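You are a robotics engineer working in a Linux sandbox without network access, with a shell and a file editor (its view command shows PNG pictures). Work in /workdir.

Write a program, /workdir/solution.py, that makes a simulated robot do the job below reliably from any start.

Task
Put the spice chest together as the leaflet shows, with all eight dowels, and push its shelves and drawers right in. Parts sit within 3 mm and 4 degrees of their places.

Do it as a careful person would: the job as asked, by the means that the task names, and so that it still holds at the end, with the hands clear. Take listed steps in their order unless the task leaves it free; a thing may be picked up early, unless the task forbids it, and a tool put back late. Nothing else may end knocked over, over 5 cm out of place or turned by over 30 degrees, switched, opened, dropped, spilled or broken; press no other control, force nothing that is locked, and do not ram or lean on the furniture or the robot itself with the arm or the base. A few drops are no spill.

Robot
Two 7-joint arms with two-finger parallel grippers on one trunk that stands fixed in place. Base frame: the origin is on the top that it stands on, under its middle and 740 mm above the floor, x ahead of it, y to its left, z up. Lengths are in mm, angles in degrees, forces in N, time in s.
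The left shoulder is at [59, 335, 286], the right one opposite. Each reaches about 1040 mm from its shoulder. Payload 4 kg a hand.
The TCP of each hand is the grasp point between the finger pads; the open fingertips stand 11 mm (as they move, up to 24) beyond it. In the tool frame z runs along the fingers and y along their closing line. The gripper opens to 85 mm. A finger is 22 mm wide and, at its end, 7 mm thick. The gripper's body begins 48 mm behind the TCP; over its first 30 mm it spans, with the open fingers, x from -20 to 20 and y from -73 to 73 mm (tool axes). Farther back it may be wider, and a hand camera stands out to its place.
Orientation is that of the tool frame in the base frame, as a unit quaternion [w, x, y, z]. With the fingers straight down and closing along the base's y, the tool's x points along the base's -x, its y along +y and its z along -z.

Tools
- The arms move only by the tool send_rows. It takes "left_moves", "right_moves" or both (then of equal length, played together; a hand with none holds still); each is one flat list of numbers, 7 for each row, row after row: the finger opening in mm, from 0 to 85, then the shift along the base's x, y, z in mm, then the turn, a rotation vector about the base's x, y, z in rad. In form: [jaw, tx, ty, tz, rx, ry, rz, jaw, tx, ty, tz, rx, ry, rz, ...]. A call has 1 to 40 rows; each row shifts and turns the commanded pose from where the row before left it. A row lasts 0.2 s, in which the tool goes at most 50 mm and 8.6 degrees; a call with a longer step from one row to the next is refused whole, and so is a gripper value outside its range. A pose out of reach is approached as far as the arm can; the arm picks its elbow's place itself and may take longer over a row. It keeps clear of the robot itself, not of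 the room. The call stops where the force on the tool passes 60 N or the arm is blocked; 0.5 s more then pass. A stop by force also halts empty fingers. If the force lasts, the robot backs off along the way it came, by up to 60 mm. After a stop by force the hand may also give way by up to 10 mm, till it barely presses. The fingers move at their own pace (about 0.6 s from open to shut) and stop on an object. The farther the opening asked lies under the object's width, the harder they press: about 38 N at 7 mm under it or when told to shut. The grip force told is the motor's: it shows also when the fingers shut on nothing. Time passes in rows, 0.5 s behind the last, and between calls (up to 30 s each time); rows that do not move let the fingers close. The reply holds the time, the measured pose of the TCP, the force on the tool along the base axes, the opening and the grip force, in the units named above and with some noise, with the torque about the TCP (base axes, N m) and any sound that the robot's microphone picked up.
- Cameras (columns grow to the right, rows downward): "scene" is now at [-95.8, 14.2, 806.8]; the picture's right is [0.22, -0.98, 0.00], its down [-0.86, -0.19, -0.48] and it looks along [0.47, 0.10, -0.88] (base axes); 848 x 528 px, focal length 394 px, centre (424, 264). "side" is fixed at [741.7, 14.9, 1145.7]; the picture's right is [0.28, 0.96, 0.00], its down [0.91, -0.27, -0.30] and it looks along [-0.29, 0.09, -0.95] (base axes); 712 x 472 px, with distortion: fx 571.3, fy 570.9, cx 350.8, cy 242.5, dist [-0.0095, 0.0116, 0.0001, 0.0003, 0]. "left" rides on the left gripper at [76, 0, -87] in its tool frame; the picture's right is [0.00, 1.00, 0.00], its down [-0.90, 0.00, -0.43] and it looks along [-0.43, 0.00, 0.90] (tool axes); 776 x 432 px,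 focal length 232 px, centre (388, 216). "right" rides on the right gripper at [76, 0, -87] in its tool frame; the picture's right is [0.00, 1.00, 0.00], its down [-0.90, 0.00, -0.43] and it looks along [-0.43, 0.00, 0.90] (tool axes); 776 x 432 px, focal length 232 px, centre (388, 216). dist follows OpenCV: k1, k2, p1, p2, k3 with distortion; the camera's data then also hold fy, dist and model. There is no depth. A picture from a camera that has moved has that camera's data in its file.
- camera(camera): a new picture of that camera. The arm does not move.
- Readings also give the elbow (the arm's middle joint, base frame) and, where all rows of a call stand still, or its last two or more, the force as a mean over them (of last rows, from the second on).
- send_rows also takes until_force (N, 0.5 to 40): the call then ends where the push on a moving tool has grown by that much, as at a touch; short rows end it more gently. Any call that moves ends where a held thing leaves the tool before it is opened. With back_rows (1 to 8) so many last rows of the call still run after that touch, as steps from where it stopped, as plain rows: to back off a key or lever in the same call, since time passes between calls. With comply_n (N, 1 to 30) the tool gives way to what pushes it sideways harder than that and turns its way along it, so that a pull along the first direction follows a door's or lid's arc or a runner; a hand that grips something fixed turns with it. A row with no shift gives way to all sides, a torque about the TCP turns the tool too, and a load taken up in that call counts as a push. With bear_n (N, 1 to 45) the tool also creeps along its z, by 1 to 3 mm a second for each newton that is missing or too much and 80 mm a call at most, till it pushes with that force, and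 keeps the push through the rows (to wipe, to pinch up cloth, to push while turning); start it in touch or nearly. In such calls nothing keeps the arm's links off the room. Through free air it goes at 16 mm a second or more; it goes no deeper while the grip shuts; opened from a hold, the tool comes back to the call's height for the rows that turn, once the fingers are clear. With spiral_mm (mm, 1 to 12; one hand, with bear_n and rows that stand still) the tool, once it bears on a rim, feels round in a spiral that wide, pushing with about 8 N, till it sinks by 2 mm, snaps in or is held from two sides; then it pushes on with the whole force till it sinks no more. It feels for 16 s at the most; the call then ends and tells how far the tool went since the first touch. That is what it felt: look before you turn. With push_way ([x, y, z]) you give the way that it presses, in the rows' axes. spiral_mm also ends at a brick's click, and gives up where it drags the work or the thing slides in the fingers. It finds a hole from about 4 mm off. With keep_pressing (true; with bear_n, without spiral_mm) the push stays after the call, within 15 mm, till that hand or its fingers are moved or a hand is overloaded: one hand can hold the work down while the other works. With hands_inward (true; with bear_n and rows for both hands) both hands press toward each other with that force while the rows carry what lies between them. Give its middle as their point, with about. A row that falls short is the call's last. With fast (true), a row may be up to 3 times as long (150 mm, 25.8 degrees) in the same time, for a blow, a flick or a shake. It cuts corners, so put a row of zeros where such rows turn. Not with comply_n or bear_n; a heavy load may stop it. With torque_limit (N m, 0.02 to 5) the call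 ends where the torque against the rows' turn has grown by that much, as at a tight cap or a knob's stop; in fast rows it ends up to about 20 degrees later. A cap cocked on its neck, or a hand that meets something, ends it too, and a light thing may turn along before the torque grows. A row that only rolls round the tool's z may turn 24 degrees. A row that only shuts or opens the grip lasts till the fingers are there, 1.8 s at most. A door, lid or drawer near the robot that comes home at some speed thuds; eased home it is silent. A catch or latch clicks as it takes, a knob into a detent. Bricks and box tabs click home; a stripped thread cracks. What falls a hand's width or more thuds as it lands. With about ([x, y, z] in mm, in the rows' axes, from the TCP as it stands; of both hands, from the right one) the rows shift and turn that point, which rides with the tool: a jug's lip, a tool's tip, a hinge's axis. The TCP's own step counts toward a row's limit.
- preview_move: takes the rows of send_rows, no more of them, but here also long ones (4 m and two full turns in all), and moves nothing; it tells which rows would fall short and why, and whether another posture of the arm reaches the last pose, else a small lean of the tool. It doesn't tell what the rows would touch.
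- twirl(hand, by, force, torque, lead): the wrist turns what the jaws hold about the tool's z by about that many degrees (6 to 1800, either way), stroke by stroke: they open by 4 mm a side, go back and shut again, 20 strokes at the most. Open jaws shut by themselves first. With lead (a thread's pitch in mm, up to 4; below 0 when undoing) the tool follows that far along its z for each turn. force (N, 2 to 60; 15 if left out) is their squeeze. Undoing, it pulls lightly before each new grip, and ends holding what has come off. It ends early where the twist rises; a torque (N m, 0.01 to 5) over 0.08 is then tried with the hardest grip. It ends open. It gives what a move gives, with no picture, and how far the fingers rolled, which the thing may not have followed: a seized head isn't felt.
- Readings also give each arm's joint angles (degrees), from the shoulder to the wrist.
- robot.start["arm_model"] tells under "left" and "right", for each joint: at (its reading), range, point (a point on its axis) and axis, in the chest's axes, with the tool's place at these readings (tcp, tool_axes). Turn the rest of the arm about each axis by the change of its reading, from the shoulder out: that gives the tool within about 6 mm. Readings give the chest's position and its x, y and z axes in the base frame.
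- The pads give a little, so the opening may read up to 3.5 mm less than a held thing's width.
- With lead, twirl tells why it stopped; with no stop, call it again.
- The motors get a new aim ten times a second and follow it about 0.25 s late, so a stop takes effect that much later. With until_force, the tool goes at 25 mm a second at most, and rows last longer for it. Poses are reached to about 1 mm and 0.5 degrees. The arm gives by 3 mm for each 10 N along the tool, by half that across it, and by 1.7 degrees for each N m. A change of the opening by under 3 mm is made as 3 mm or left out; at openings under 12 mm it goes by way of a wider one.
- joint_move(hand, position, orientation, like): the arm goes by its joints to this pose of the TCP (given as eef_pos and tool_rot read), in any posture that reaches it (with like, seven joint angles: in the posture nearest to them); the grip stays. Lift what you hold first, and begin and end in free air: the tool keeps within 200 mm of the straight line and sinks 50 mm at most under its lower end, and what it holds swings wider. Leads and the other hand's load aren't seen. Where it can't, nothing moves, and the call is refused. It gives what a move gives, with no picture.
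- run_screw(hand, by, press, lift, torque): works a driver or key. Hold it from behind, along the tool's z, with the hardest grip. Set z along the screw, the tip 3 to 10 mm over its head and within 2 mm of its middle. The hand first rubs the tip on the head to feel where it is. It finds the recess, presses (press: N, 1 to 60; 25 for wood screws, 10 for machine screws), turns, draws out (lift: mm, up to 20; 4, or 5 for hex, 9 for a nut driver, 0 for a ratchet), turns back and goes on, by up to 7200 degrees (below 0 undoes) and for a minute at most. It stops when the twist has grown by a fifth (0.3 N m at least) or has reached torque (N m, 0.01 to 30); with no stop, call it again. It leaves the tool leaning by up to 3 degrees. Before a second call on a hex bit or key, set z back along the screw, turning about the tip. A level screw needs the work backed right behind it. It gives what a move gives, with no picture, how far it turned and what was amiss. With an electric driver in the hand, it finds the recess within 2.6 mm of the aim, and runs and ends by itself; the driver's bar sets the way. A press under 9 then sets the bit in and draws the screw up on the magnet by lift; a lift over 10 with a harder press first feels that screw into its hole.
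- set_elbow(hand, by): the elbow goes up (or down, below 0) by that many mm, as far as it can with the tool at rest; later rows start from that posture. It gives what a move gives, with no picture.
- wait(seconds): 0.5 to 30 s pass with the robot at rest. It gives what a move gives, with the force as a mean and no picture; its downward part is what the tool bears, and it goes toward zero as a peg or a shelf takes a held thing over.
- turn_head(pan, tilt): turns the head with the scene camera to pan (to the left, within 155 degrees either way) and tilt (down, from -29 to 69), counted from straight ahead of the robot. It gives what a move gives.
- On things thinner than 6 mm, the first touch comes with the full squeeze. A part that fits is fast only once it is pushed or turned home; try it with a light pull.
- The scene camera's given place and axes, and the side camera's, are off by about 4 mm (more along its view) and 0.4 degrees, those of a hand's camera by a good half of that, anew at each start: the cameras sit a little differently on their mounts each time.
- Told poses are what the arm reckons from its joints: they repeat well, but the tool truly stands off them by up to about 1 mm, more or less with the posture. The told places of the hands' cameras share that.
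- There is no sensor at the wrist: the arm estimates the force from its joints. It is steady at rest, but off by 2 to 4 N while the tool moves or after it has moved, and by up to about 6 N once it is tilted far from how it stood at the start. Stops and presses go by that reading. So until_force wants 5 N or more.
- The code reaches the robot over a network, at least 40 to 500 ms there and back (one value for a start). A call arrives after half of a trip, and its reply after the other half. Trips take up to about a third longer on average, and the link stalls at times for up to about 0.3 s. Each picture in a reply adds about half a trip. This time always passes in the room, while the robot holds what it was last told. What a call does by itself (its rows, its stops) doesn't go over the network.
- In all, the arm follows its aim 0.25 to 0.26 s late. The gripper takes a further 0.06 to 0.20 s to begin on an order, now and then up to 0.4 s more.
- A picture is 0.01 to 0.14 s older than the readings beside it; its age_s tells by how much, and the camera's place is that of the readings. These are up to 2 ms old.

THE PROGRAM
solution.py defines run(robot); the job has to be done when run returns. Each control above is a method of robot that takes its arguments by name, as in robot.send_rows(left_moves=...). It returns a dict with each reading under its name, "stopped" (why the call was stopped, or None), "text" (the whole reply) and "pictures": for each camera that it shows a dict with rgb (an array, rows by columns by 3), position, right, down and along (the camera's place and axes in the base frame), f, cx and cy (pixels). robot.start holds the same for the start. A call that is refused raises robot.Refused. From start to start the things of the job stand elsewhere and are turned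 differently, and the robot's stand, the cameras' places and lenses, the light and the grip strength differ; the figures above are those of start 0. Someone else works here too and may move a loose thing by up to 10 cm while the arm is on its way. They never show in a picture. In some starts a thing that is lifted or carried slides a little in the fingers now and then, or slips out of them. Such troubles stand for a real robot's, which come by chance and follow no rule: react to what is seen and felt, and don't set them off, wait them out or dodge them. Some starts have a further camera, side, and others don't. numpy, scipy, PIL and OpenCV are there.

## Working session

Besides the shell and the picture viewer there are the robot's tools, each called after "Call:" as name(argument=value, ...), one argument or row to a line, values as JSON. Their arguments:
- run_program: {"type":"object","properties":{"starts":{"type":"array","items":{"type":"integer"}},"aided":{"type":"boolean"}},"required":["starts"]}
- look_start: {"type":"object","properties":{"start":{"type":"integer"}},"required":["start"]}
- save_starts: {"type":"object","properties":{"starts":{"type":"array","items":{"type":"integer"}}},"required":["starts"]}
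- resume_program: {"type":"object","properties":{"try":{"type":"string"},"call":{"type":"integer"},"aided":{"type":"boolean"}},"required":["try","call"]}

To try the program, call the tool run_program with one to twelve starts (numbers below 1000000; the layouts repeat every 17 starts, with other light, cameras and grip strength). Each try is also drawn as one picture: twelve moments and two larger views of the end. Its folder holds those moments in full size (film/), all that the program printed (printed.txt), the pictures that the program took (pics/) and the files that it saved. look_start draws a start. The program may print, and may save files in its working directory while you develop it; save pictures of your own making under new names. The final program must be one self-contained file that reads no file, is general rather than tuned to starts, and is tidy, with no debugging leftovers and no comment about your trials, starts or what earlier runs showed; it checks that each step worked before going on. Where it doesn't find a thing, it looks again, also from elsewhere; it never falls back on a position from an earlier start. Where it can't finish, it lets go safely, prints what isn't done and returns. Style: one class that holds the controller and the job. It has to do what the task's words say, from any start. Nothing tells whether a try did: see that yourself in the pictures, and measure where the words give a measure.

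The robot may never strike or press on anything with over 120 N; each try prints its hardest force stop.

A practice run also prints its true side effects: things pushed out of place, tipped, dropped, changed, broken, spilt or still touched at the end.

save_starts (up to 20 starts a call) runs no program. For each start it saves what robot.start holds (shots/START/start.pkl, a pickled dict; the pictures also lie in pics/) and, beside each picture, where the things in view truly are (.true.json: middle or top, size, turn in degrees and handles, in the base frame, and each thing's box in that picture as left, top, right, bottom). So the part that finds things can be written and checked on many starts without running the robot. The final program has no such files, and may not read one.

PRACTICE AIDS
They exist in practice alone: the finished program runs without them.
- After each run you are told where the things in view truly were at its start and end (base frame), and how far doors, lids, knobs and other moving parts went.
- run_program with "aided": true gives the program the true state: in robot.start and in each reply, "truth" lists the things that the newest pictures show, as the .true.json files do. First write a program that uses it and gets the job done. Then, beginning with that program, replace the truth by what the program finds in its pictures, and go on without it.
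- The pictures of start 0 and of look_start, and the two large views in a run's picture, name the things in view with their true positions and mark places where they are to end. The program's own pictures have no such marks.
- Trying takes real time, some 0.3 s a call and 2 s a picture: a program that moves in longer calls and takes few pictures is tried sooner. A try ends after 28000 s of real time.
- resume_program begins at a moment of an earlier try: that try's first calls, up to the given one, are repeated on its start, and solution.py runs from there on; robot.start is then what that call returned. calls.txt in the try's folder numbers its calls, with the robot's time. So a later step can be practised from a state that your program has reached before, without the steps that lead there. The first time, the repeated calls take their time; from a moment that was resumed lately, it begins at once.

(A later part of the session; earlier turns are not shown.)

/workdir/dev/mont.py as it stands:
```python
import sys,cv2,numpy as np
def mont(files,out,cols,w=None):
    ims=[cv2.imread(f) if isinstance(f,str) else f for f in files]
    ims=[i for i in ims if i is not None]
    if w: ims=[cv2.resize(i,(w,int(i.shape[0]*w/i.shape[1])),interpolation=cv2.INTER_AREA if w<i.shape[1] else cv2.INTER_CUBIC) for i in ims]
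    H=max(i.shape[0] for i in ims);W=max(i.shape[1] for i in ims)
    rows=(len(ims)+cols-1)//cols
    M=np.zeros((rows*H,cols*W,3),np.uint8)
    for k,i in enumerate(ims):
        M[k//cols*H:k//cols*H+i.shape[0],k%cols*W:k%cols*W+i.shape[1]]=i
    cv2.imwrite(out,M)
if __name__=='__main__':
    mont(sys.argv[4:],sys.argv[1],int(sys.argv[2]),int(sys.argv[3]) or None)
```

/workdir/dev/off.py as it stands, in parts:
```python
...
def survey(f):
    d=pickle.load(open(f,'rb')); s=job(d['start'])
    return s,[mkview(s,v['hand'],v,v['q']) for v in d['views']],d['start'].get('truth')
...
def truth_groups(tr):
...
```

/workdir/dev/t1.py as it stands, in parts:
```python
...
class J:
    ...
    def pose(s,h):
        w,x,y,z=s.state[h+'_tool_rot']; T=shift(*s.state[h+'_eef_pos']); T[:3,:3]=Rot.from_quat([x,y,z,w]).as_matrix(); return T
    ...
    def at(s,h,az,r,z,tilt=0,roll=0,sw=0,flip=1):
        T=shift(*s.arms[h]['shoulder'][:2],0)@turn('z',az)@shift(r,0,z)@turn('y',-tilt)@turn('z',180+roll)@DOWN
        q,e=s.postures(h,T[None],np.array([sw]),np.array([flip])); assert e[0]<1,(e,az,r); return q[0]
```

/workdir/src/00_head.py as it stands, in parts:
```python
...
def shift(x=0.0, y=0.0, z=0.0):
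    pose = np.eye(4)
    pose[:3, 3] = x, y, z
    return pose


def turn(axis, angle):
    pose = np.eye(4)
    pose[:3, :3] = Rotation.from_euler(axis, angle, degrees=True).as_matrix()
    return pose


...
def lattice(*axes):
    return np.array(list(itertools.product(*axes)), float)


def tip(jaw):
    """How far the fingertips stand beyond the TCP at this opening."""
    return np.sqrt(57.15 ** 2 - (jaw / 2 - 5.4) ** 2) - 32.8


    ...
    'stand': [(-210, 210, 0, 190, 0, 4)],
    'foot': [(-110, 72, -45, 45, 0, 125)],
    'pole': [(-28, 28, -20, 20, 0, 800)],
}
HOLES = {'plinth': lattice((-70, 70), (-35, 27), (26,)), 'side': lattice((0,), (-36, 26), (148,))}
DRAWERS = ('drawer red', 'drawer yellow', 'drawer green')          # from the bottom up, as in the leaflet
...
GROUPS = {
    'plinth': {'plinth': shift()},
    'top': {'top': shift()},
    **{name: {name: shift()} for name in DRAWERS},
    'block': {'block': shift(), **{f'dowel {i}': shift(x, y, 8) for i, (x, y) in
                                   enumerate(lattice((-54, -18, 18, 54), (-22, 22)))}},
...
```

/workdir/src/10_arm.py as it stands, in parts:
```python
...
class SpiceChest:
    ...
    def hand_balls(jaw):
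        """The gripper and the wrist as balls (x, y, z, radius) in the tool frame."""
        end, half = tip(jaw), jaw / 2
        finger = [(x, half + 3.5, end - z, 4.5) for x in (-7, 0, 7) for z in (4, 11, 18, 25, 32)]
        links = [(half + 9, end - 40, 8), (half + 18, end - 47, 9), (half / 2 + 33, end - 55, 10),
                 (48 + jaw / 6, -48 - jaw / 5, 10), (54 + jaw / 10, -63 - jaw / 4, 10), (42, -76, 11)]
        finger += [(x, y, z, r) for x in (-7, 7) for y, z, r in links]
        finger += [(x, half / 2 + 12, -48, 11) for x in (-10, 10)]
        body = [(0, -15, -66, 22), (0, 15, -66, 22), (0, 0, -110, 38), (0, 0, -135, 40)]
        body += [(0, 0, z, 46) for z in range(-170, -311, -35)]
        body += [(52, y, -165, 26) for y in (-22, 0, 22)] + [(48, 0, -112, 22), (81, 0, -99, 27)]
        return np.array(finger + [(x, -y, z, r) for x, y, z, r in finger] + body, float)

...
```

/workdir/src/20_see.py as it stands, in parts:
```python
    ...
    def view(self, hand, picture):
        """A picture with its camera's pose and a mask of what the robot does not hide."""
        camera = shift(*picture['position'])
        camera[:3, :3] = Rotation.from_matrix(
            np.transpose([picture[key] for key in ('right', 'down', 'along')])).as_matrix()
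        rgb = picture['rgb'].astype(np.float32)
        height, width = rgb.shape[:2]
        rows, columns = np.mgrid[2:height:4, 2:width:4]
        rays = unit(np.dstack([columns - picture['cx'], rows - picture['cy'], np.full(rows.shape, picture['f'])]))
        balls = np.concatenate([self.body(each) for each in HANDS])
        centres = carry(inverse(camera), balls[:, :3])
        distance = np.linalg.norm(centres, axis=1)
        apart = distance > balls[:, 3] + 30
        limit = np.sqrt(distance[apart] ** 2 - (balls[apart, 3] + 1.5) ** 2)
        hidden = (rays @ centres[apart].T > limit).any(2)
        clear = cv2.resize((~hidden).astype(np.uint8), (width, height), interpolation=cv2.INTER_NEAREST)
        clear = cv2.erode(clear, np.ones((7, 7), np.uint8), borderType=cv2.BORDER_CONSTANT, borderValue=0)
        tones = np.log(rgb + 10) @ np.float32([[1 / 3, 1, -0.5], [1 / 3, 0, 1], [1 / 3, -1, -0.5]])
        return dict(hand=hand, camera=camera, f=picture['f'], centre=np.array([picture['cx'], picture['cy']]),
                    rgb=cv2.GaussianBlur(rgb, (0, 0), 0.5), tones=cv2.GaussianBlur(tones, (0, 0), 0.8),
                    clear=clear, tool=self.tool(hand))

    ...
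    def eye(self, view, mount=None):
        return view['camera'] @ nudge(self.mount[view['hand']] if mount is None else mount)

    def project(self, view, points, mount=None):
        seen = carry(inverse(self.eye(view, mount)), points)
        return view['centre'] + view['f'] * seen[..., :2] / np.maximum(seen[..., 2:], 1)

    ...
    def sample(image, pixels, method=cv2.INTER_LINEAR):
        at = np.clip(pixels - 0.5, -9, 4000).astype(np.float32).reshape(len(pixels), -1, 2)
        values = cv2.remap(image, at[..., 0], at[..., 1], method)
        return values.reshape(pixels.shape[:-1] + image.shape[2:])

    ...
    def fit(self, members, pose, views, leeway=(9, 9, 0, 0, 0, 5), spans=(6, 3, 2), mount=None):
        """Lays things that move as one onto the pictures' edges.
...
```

View /tmp/m.png

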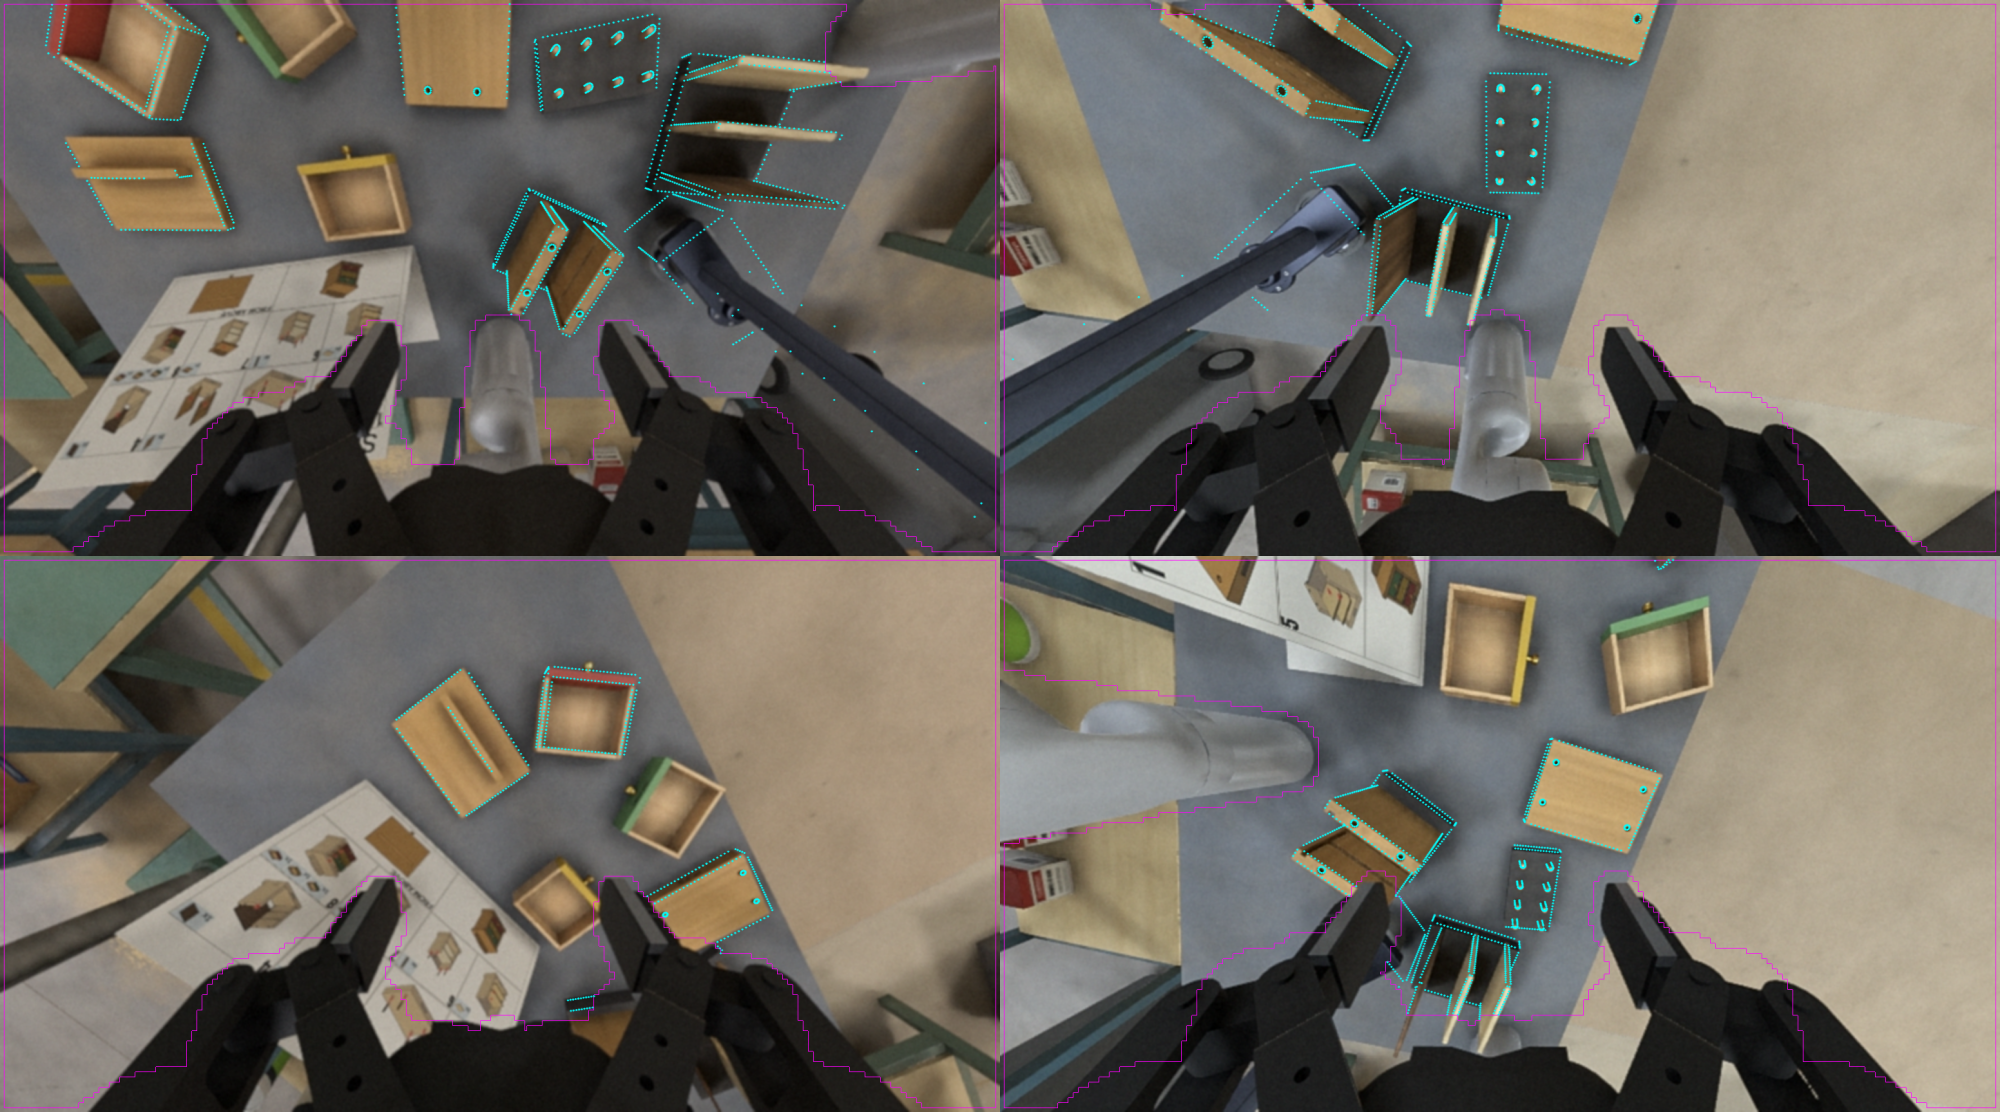

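```bash
cd /workdir; python3 - <<'E'
import re
f='src/10_arm.py'; s=open(f).read()
a=s.index("        end, half = tip(jaw), jaw / 2"); b=s.index("        body = [(0, -15")
s=s[:a]+'''        end, half = tip(jaw), jaw / 2
        finger = [(x, half + 3.5, end - z, 4.5) for x in (-7, 0, 7) for z in (4, 11, 18, 25, 32)]
        crank = np.radians(39 - 0.54 * jaw)
        root, pivot = np.array([half + 7.8, end - 45]), np.array([30.6, -83.5])
        heel, knuckle = root + (17.9, -6.5), pivot + 31.7 * np.array([np.cos(crank), np.sin(crank)])
        links = [root + (1, 6), (root + heel) / 2, *np.linspace(heel, knuckle, 5), (knuckle + pivot) / 2]
        finger += [(x, y, z, 8) for x in (-7, 7) for y, z in links]
        finger += [(x, y, z, 8) for x in (-12, 12) for y, z in np.linspace(root, (13.2, -77.5), 5)[:3]]
'''+s[b:]
open(f,'w').write(s)
f='src/00_head.py'; s=open(f).read()
s=s.replace("'foot': [(-110, 72, -45, 45, 0, 125)],","'foot': [(-110, 55, -40, 40, 0, 115)],").replace("'pole': [(-28, 28, -20, 20, 0, 800)],","'pole': [(-24, 24, -18, 18, 0, 800)],")
open(f,'w').write(s)
E
cat > src/25_search.py <<'E'

    def layer(self, views, z, corner, shape, grain):
        """What the pictures show of a level plane: its edges, by doubled angle, and its three tones."""
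        xs, ys = np.meshgrid(*(corner[k] + grain * np.arange(2 * shape[k]) / 2 for k in (0, 1)), indexing='ij')
        points = np.dstack([xs, ys, np.full(xs.shape, z)])
        total, weights = np.zeros((*xs.shape, 5), np.float32), np.full(xs.shape, 0.05, np.float32)
        for view in views:
            pixels = self.project(view, points)
            rays = self.eye(view)[:3, 3] - points
            steep = np.maximum(rays[..., 2], 0) / np.linalg.norm(rays, axis=2)
            weight = cv2.erode(self.sample(view['clear'], pixels, cv2.INTER_NEAREST), np.ones((5, 5), np.uint8))
            weight = weight * steep ** 4 * (self.eye(view)[:3, 2] @ -rays.transpose(0, 2, 1) > 20)
            tones = cv2.GaussianBlur(self.sample(view['tones'], pixels), (0, 0), 0.8)
            gx, gy = (cv2.Sobel(tones, cv2.CV_32F, k, 1 - k) / 4 for k in (0, 1))
            xx, yy, xy = (gx * gx).sum(2), (gy * gy).sum(2), (gx * gy).sum(2)
            edge = np.dstack([xx - yy, 2 * xy]) / (xx + yy + 0.02)[..., None]
            total += np.dstack([edge, tones - view['grey']]) * weight[..., None]
            weights += weight
        total /= weights[..., None]
        total[..., :2] = cv2.GaussianBlur(total[..., :2], (0, 0), 1.0)
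        return total[::2, ::2]

    @staticmethod
    def pattern(group):
        """What marks a group from above: level outlines, and spots whose tone differs from that beside them."""
        def frame(x0, x1, y0, y1):
            xs, ys = np.arange(x0 + 2, x1, 3), np.arange(y0 + 2, y1, 3)
            return np.r_[lattice(xs, (y0, y1), (90,)), lattice((x0, x1), ys, (0,))]

        def around(points, radius):
            return (points[:, None] + radius * lattice((-1, 1), (-1, 1))).reshape(-1, 2)

        wood = lattice(range(-75, 76, 15), (-55, 55)), lattice(range(-75, 76, 15), (-75, 75)), (0, 0.5, 0)
        across = range(-54, 55, 6)
        if group == 'plinth':
            holes = HOLES['plinth'][:, :2]
            return [(26, frame(-86, 86, -65, 65))], [(26, *wood), (26, holes, around(holes, 7), (-0.3, 0, 0))]
        if group == 'top':
            return [(18, frame(-86, 86, -65, 65)), (50, lattice(across, (16, 28), (90,)))], [(18, *wood)]
        if group in DRAWERS:
            paint = {'red': (0, 0, -0.25), 'yellow': (0, 0.35, 0.2), 'green': (0, -0.3, 0.2)}[group.split()[1]]
            return [(42, frame(-61, 61, -54, 54))], [(42, lattice(across, (-48,)), lattice(across, (0, 20)), paint)] * 2
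        if group == 'block':
            heads = np.array([pose[:2, 3] for pose in GROUPS['block'].values()])[1:]
            return [(18, frame(-73, 73, -40, 40))], [(38, heads, around(heads, 11), (0.45, 0.25, 0))] * 2
        if group == 'siderack':
            holes = lattice((-36, 36), (-36, 26))
            return ([(156, frame(x - 8, x + 8, -60, 60)) for x in (-36, 36)],
                    [(156, holes, np.r_[holes + (0, 11), holes - (0, 11)], (-0.5, 0, 0))])
        if group == 'shelfrack':
            rims = lattice(across, (-58, 0))
            return ([(116, np.r_[frame(-66, 66, -62, -54), frame(-66, 66, -4, 4)]), (155, frame(-66, 66, 63, 69))],
                    [(116, rims, np.r_[rims + (0, 12), rims - (0, 12)], (0.45, 0, 0))])
        along = range(-200, 201, 10)
        return ([(3, lattice(along, (0,), (90,))), (260, lattice(along, (150,), (90,))),
                 (130, lattice((-210, 210), range(65, 86, 5), (0,)))],
                [(10, lattice(along, (20,)), lattice(along, (-20,)), (0.4, 0, 0))])

    def search(self, group, views, middle=(450, -30), reach=(560, 720), count=4):
        """The likeliest poses of a group within reach of a place, best first, each with its score."""
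        lines, spots = self.pattern(group)
        grain = 8.0 if group == 'stand' else 3.5
        margin = 280 if group == 'stand' else 115
        shape = tuple(fft.next_fast_len(int(2 * (each + margin) / grain), True) for each in reach)
        corner = np.array(middle) - grain * np.array(shape) / 2
        spectra = {z: fft.rfft2(self.layer(views, z, corner, shape, grain), axes=(0, 1))
                   for z in {term[0] for term in lines + spots}}

        def stencil(points, values, yaw):
            cells = -(points @ turn('z', yaw)[:2, :2].T) / grain
            image, low = np.zeros(shape, np.float32), np.floor(cells).astype(int)
            for step in lattice((0, 1), (0, 1)).astype(int):
                share = np.prod(1 - np.abs(cells - low - step), axis=1)
                np.add.at(image, tuple(((low + step) % shape).T), values * share / len(points))
            return fft.rfft2(image)

        best, yaws = np.full(shape, -1.0), np.zeros(shape)
        for yaw in range(0, 360, 5):
            terms = []
            for z, line in lines:
                doubled = np.radians(2 * (line[:, 2] + yaw))
                terms.append(1.5 * sum(spectra[z][..., k] * stencil(line[:, :2], wave(doubled), yaw)
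                                       for k, wave in enumerate((np.cos, np.sin))))
            for z, inner, outer, tone in spots:
                terms.append(spectra[z][..., 2:] @ np.float32(np.divide(tone, np.dot(tone, tone)))
                             * (stencil(inner, 1, yaw) - stencil(outer, 1, yaw)))
            score = np.mean([np.clip(fft.irfft2(term, shape), -0.5, 1) for term in terms], 0)
            yaws[score > best] = yaw
            best = np.maximum(best, score)
        places = corner + grain * np.dstack(np.meshgrid(*map(np.arange, shape), indexing='ij'))
        best[(np.abs(places - middle) > reach).any(2)] = -1
        found = []
        for _ in range(count):
            cell = np.unravel_index(best.argmax(), shape)
            found.append((shift(*places[cell]) @ turn('z', yaws[cell]), best[cell]))
            best[np.linalg.norm(places - places[cell], axis=2) < 25] = -1
        return found
E
python3 - <<'E'
f='/workdir/src/20_see.py'; s=open(f).read()
s=s.replace("        return dict(hand=hand, camera=camera,","""        plain = tones[:height // 2:4, ::4].reshape(-1, 3)
        plain = plain[(plain[:, 0] > 4) & (np.abs(plain[:, 2]) < 0.12)]
        grey = np.median(plain[plain[:, 1] <= np.percentile(plain[:, 1], 15)], 0) if len(plain) else (4.7, 0, 0)
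        return dict(hand=hand, camera=camera, grey=grey,""")
open(f,'w').write(s)
E
cat > /tmp/a.py <<'E'
import sys; sys.path.insert(0,'/workdir/dev')
from off import *
for f in sorted(glob.glob('runs/010*/survey.pkl')):
    s,V,tr=survey(f); G=truth_groups(tr); print(f)
    for g in GROUPS:
        t=time.time(); c=s.search(g,V,count=3); t=time.time()-t; o=[]
        for T,sc in c:
            T,q,n=s.fit(GROUPS[g],T,V); o.append('%s s%.2f q%.2f'%(xy(T)[[0,1,3]].round(),sc,q))
        print('  %-14s %.1fs'%(g,t),xy(G[g])[[0,1,3]].round() if g in G else '',' | '.join(o))
E
python3 /tmp/a.py
```

```text
runs/010_start17/survey.pkl
  plinth         2.3s [436.  34. 133.] [437.  35. 133.] s0.97 q0.71 | [ 630.  489. -135.] s0.61 q0.33 | [409. 287. -39.] s0.53 q0.30
  top            3.4s [ 625.  491. -135.] [ 628.  489. -136.] s0.85 q0.62 | [437.  35. 133.] s0.62 q0.37 | [ 606.  467. -135.] s0.59 q0.28
  drawer red     1.9s [716. 329. -85.] [700. 324.  95.] s0.95 q0.65 | [703. 298.  95.] s0.78 q0.37 | [698. 354.  95.] s0.74 q0.41
  drawer yellow  2.2s  [402. 289.  52.] s0.91 q0.72 | [ 481.  212. -128.] s0.77 q0.20 | [ 496.  237. -108.] s0.74 q0.21
  drawer green   2.0s  [594. 161. 165.] s0.94 q0.67 | [ 393.  296. -128.] s0.84 q0.44 | [166. 144. 111.] s0.77 q0.36
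  block          3.8s [281. -60.  55.] [ 282.  -59. -126.] s0.70 q0.73 | [303. -30.  54.] s0.59 q0.54 | [ 261.  -88. -126.] s0.48 q0.54
  siderack       2.2s [146. 142.  21.] [147. 142.  21.] s0.83 q0.66 | [215. 168.  21.] s0.55 q0.30 | [169.  85.  21.] s0.47 q0.25
  shelfrack      3.7s [ 105. -130.   41.] [ 106. -129.   40.] s0.88 q0.68 | [ 128. -111.   39.] s0.83 q0.40 | [  88. -144.   40.] s0.74 q0.36
  stand          2.3s  [427. 467.  53.] s0.51 q0.68 | [405. 438.  53.] s0.44 q0.34 | [441. 486.  53.] s0.42 q0.34
runs/010_start18/survey.pkl
  plinth         2.7s [413. 121.  66.] [411. 120.  65.] s0.99 q0.59 | [679. 410.  61.] s0.61 q0.29 | [669. 392.  60.] s0.54 q0.22
  top            3.5s [684. 416.  61.] [681. 412.  61.] s0.81 q0.51 | [668. 389.  62.] s0.63 q0.25 | [ 407.  122. -114.] s0.62 q0.37
  drawer red     2.3s [779. 205. 123.] [791. 213. -56.] s0.92 q0.39 | [777. 231. -59.] s0.75 q0.29 | [706. 163. 121.] s0.74 q0.20
  drawer yellow  2.3s  [562. 252.  67.] s0.93 q0.60 | [487. 304.  48.] s0.75 q0.21 | [709. 162. 122.] s0.75 q0.20
  drawer green   2.1s  [644.  97.  55.] s0.95 q0.57 | [801. 219. 122.] s0.81 q0.33 | [ 548.  258. -113.] s0.80 q0.41
  block          3.7s [ 438. -126.   53.] [ 437. -128.   53.] s0.64 q0.58 | [459. -99.  53.] s0.45 q0.42 | [ 586.  244. -109.] s0.43 q0.21
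  siderack       2.4s [292. -50.  40.] [292. -52.  40.] s0.90 q0.64 | [347.  -6.  40.] s0.64 q0.32 | [ 258.  -13. -140.] s0.59 q0.28
  shelfrack      3.7s [ 174. -226.   44.] [ 172. -229.   44.] s0.87 q0.62 | [ 192. -210.   44.] s0.82 q0.36 | [ 157. -243.   45.] s0.73 q0.39
  stand          2.0s  [532. 438.  45.] s0.61 q0.60 | [553. 460.  45.] s0.51 q0.34 | [506. 414.  45.] s0.50 q0.29
runs/010_start24/survey.pkl
  plinth         1.9s [ 496. -261.  -19.] [ 495. -261.  -19.] s0.96 q0.62 | [416. 208.  86.] s0.58 q0.33 | [406. -30.   1.] s0.51 q0.26
  top            4.0s [413. 208.  86.] [412. 209.  86.] s0.81 q0.61 | [ 497. -261.  161.] s0.65 q0.40 | [410. 186.  86.] s0.60 q0.38
  drawer red     2.3s [ 603.  216. -110.] [588. 224.  70.] s0.94 q0.57 | [579. 200.  70.] s0.80 q0.38 | [596. 246.  70.] s0.77 q0.30
  drawer yellow  2.3s  [395. -31.  90.] s0.90 q0.66 | [353. 183.  94.] s0.76 q0.32 | [504. -11. -88.] s0.74 q0.22
  drawer green   2.4s  [ 591.  -22. -111.] s0.93 q0.59 | [369. -31. -86.] s0.83 q0.44 | [ 600.    2. -111.] s0.78 q0.36
  block          3.3s [ 506. -470.   71.] [ 505. -470. -109.] s0.74 q0.71 | [ 331. -566.   95.] s0.59 q0.32 | [ 517. -436.   71.] s0.52 q0.50
  siderack       2.2s [ 282. -295.  114.] [ 282. -296.  114.] s0.78 q0.61 | [ 311. -361.  114.] s0.48 q0.31 | [ 310. -283.  114.] s0.47 q0.34
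  shelfrack      3.5s [ 309. -572.   97.] [ 308. -572.   96.] s0.85 q0.61 | [ 311. -600.   97.] s0.73 q0.38 | [ 305. -551.   97.] s0.72 q0.37
  stand          1.8s  [299.  72.  94.] s0.75 q0.57 | [304.  35.  94.] s0.66 q0.43 | [299. 103.  94.] s0.64 q0.38
runs/010_start28/survey.pkl
  plinth         2.1s [ 494. -247.   71.] [ 495. -248.   71.] s1.00 q0.77 | [ 535. -112.   76.] s0.64 q0.29 | [430. 156.  98.] s0.62 q0.34
  top            3.2s [427. 157.  98.] [430. 156.  98.] s0.86 q0.71 | [433. 135.  99.] s0.66 q0.36 | [427. 178.  98.] s0.62 q0.37
  drawer red     2.1s [600. 111. -84.] [584. 108.  96.] s0.97 q0.60 | [583. 137.  94.] s0.77 q0.28 | [586.  83.  95.] s0.76 q0.28
  drawer yellow  2.0s  [360. -35.  64.] s0.97 q0.80 | [ 430.  -57. -100.] s0.76 q0.32 | [416.  64. 152.] s0.74 q0.21
  drawer green   2.1s  [540. -64. 175.] s0.99 q0.74 | [ 350.  -30. -116.] s0.90 q0.63 | [513. -62. 175.] s0.79 q0.41
  block          3.5s [ 548. -459.   93.] [ 549. -461.  -87.] s0.72 q0.71 | [ 383.  -48. -116.] s0.48 q0.24 | [334. -26.  64.] s0.48 q0.35
  siderack       2.1s [ 278. -336.  109.] [ 279. -339.  110.] s0.85 q0.62 | [ 302. -405.  109.] s0.58 q0.34 | [ 263. -268.  -68.] s0.55 q0.27
  shelfrack      3.6s [ 358. -533.  102.] [ 357. -535.  100.] s0.90 q0.61 | [ 362. -559.  100.] s0.79 q0.41 | [ 353. -512.  101.] s0.77 q0.39
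  stand          1.8s  [258.  38.  91.] s0.83 q0.59 | [259.   2.  91.] s0.67 q0.39 | [257.  67.  91.] s0.66 q0.41
```

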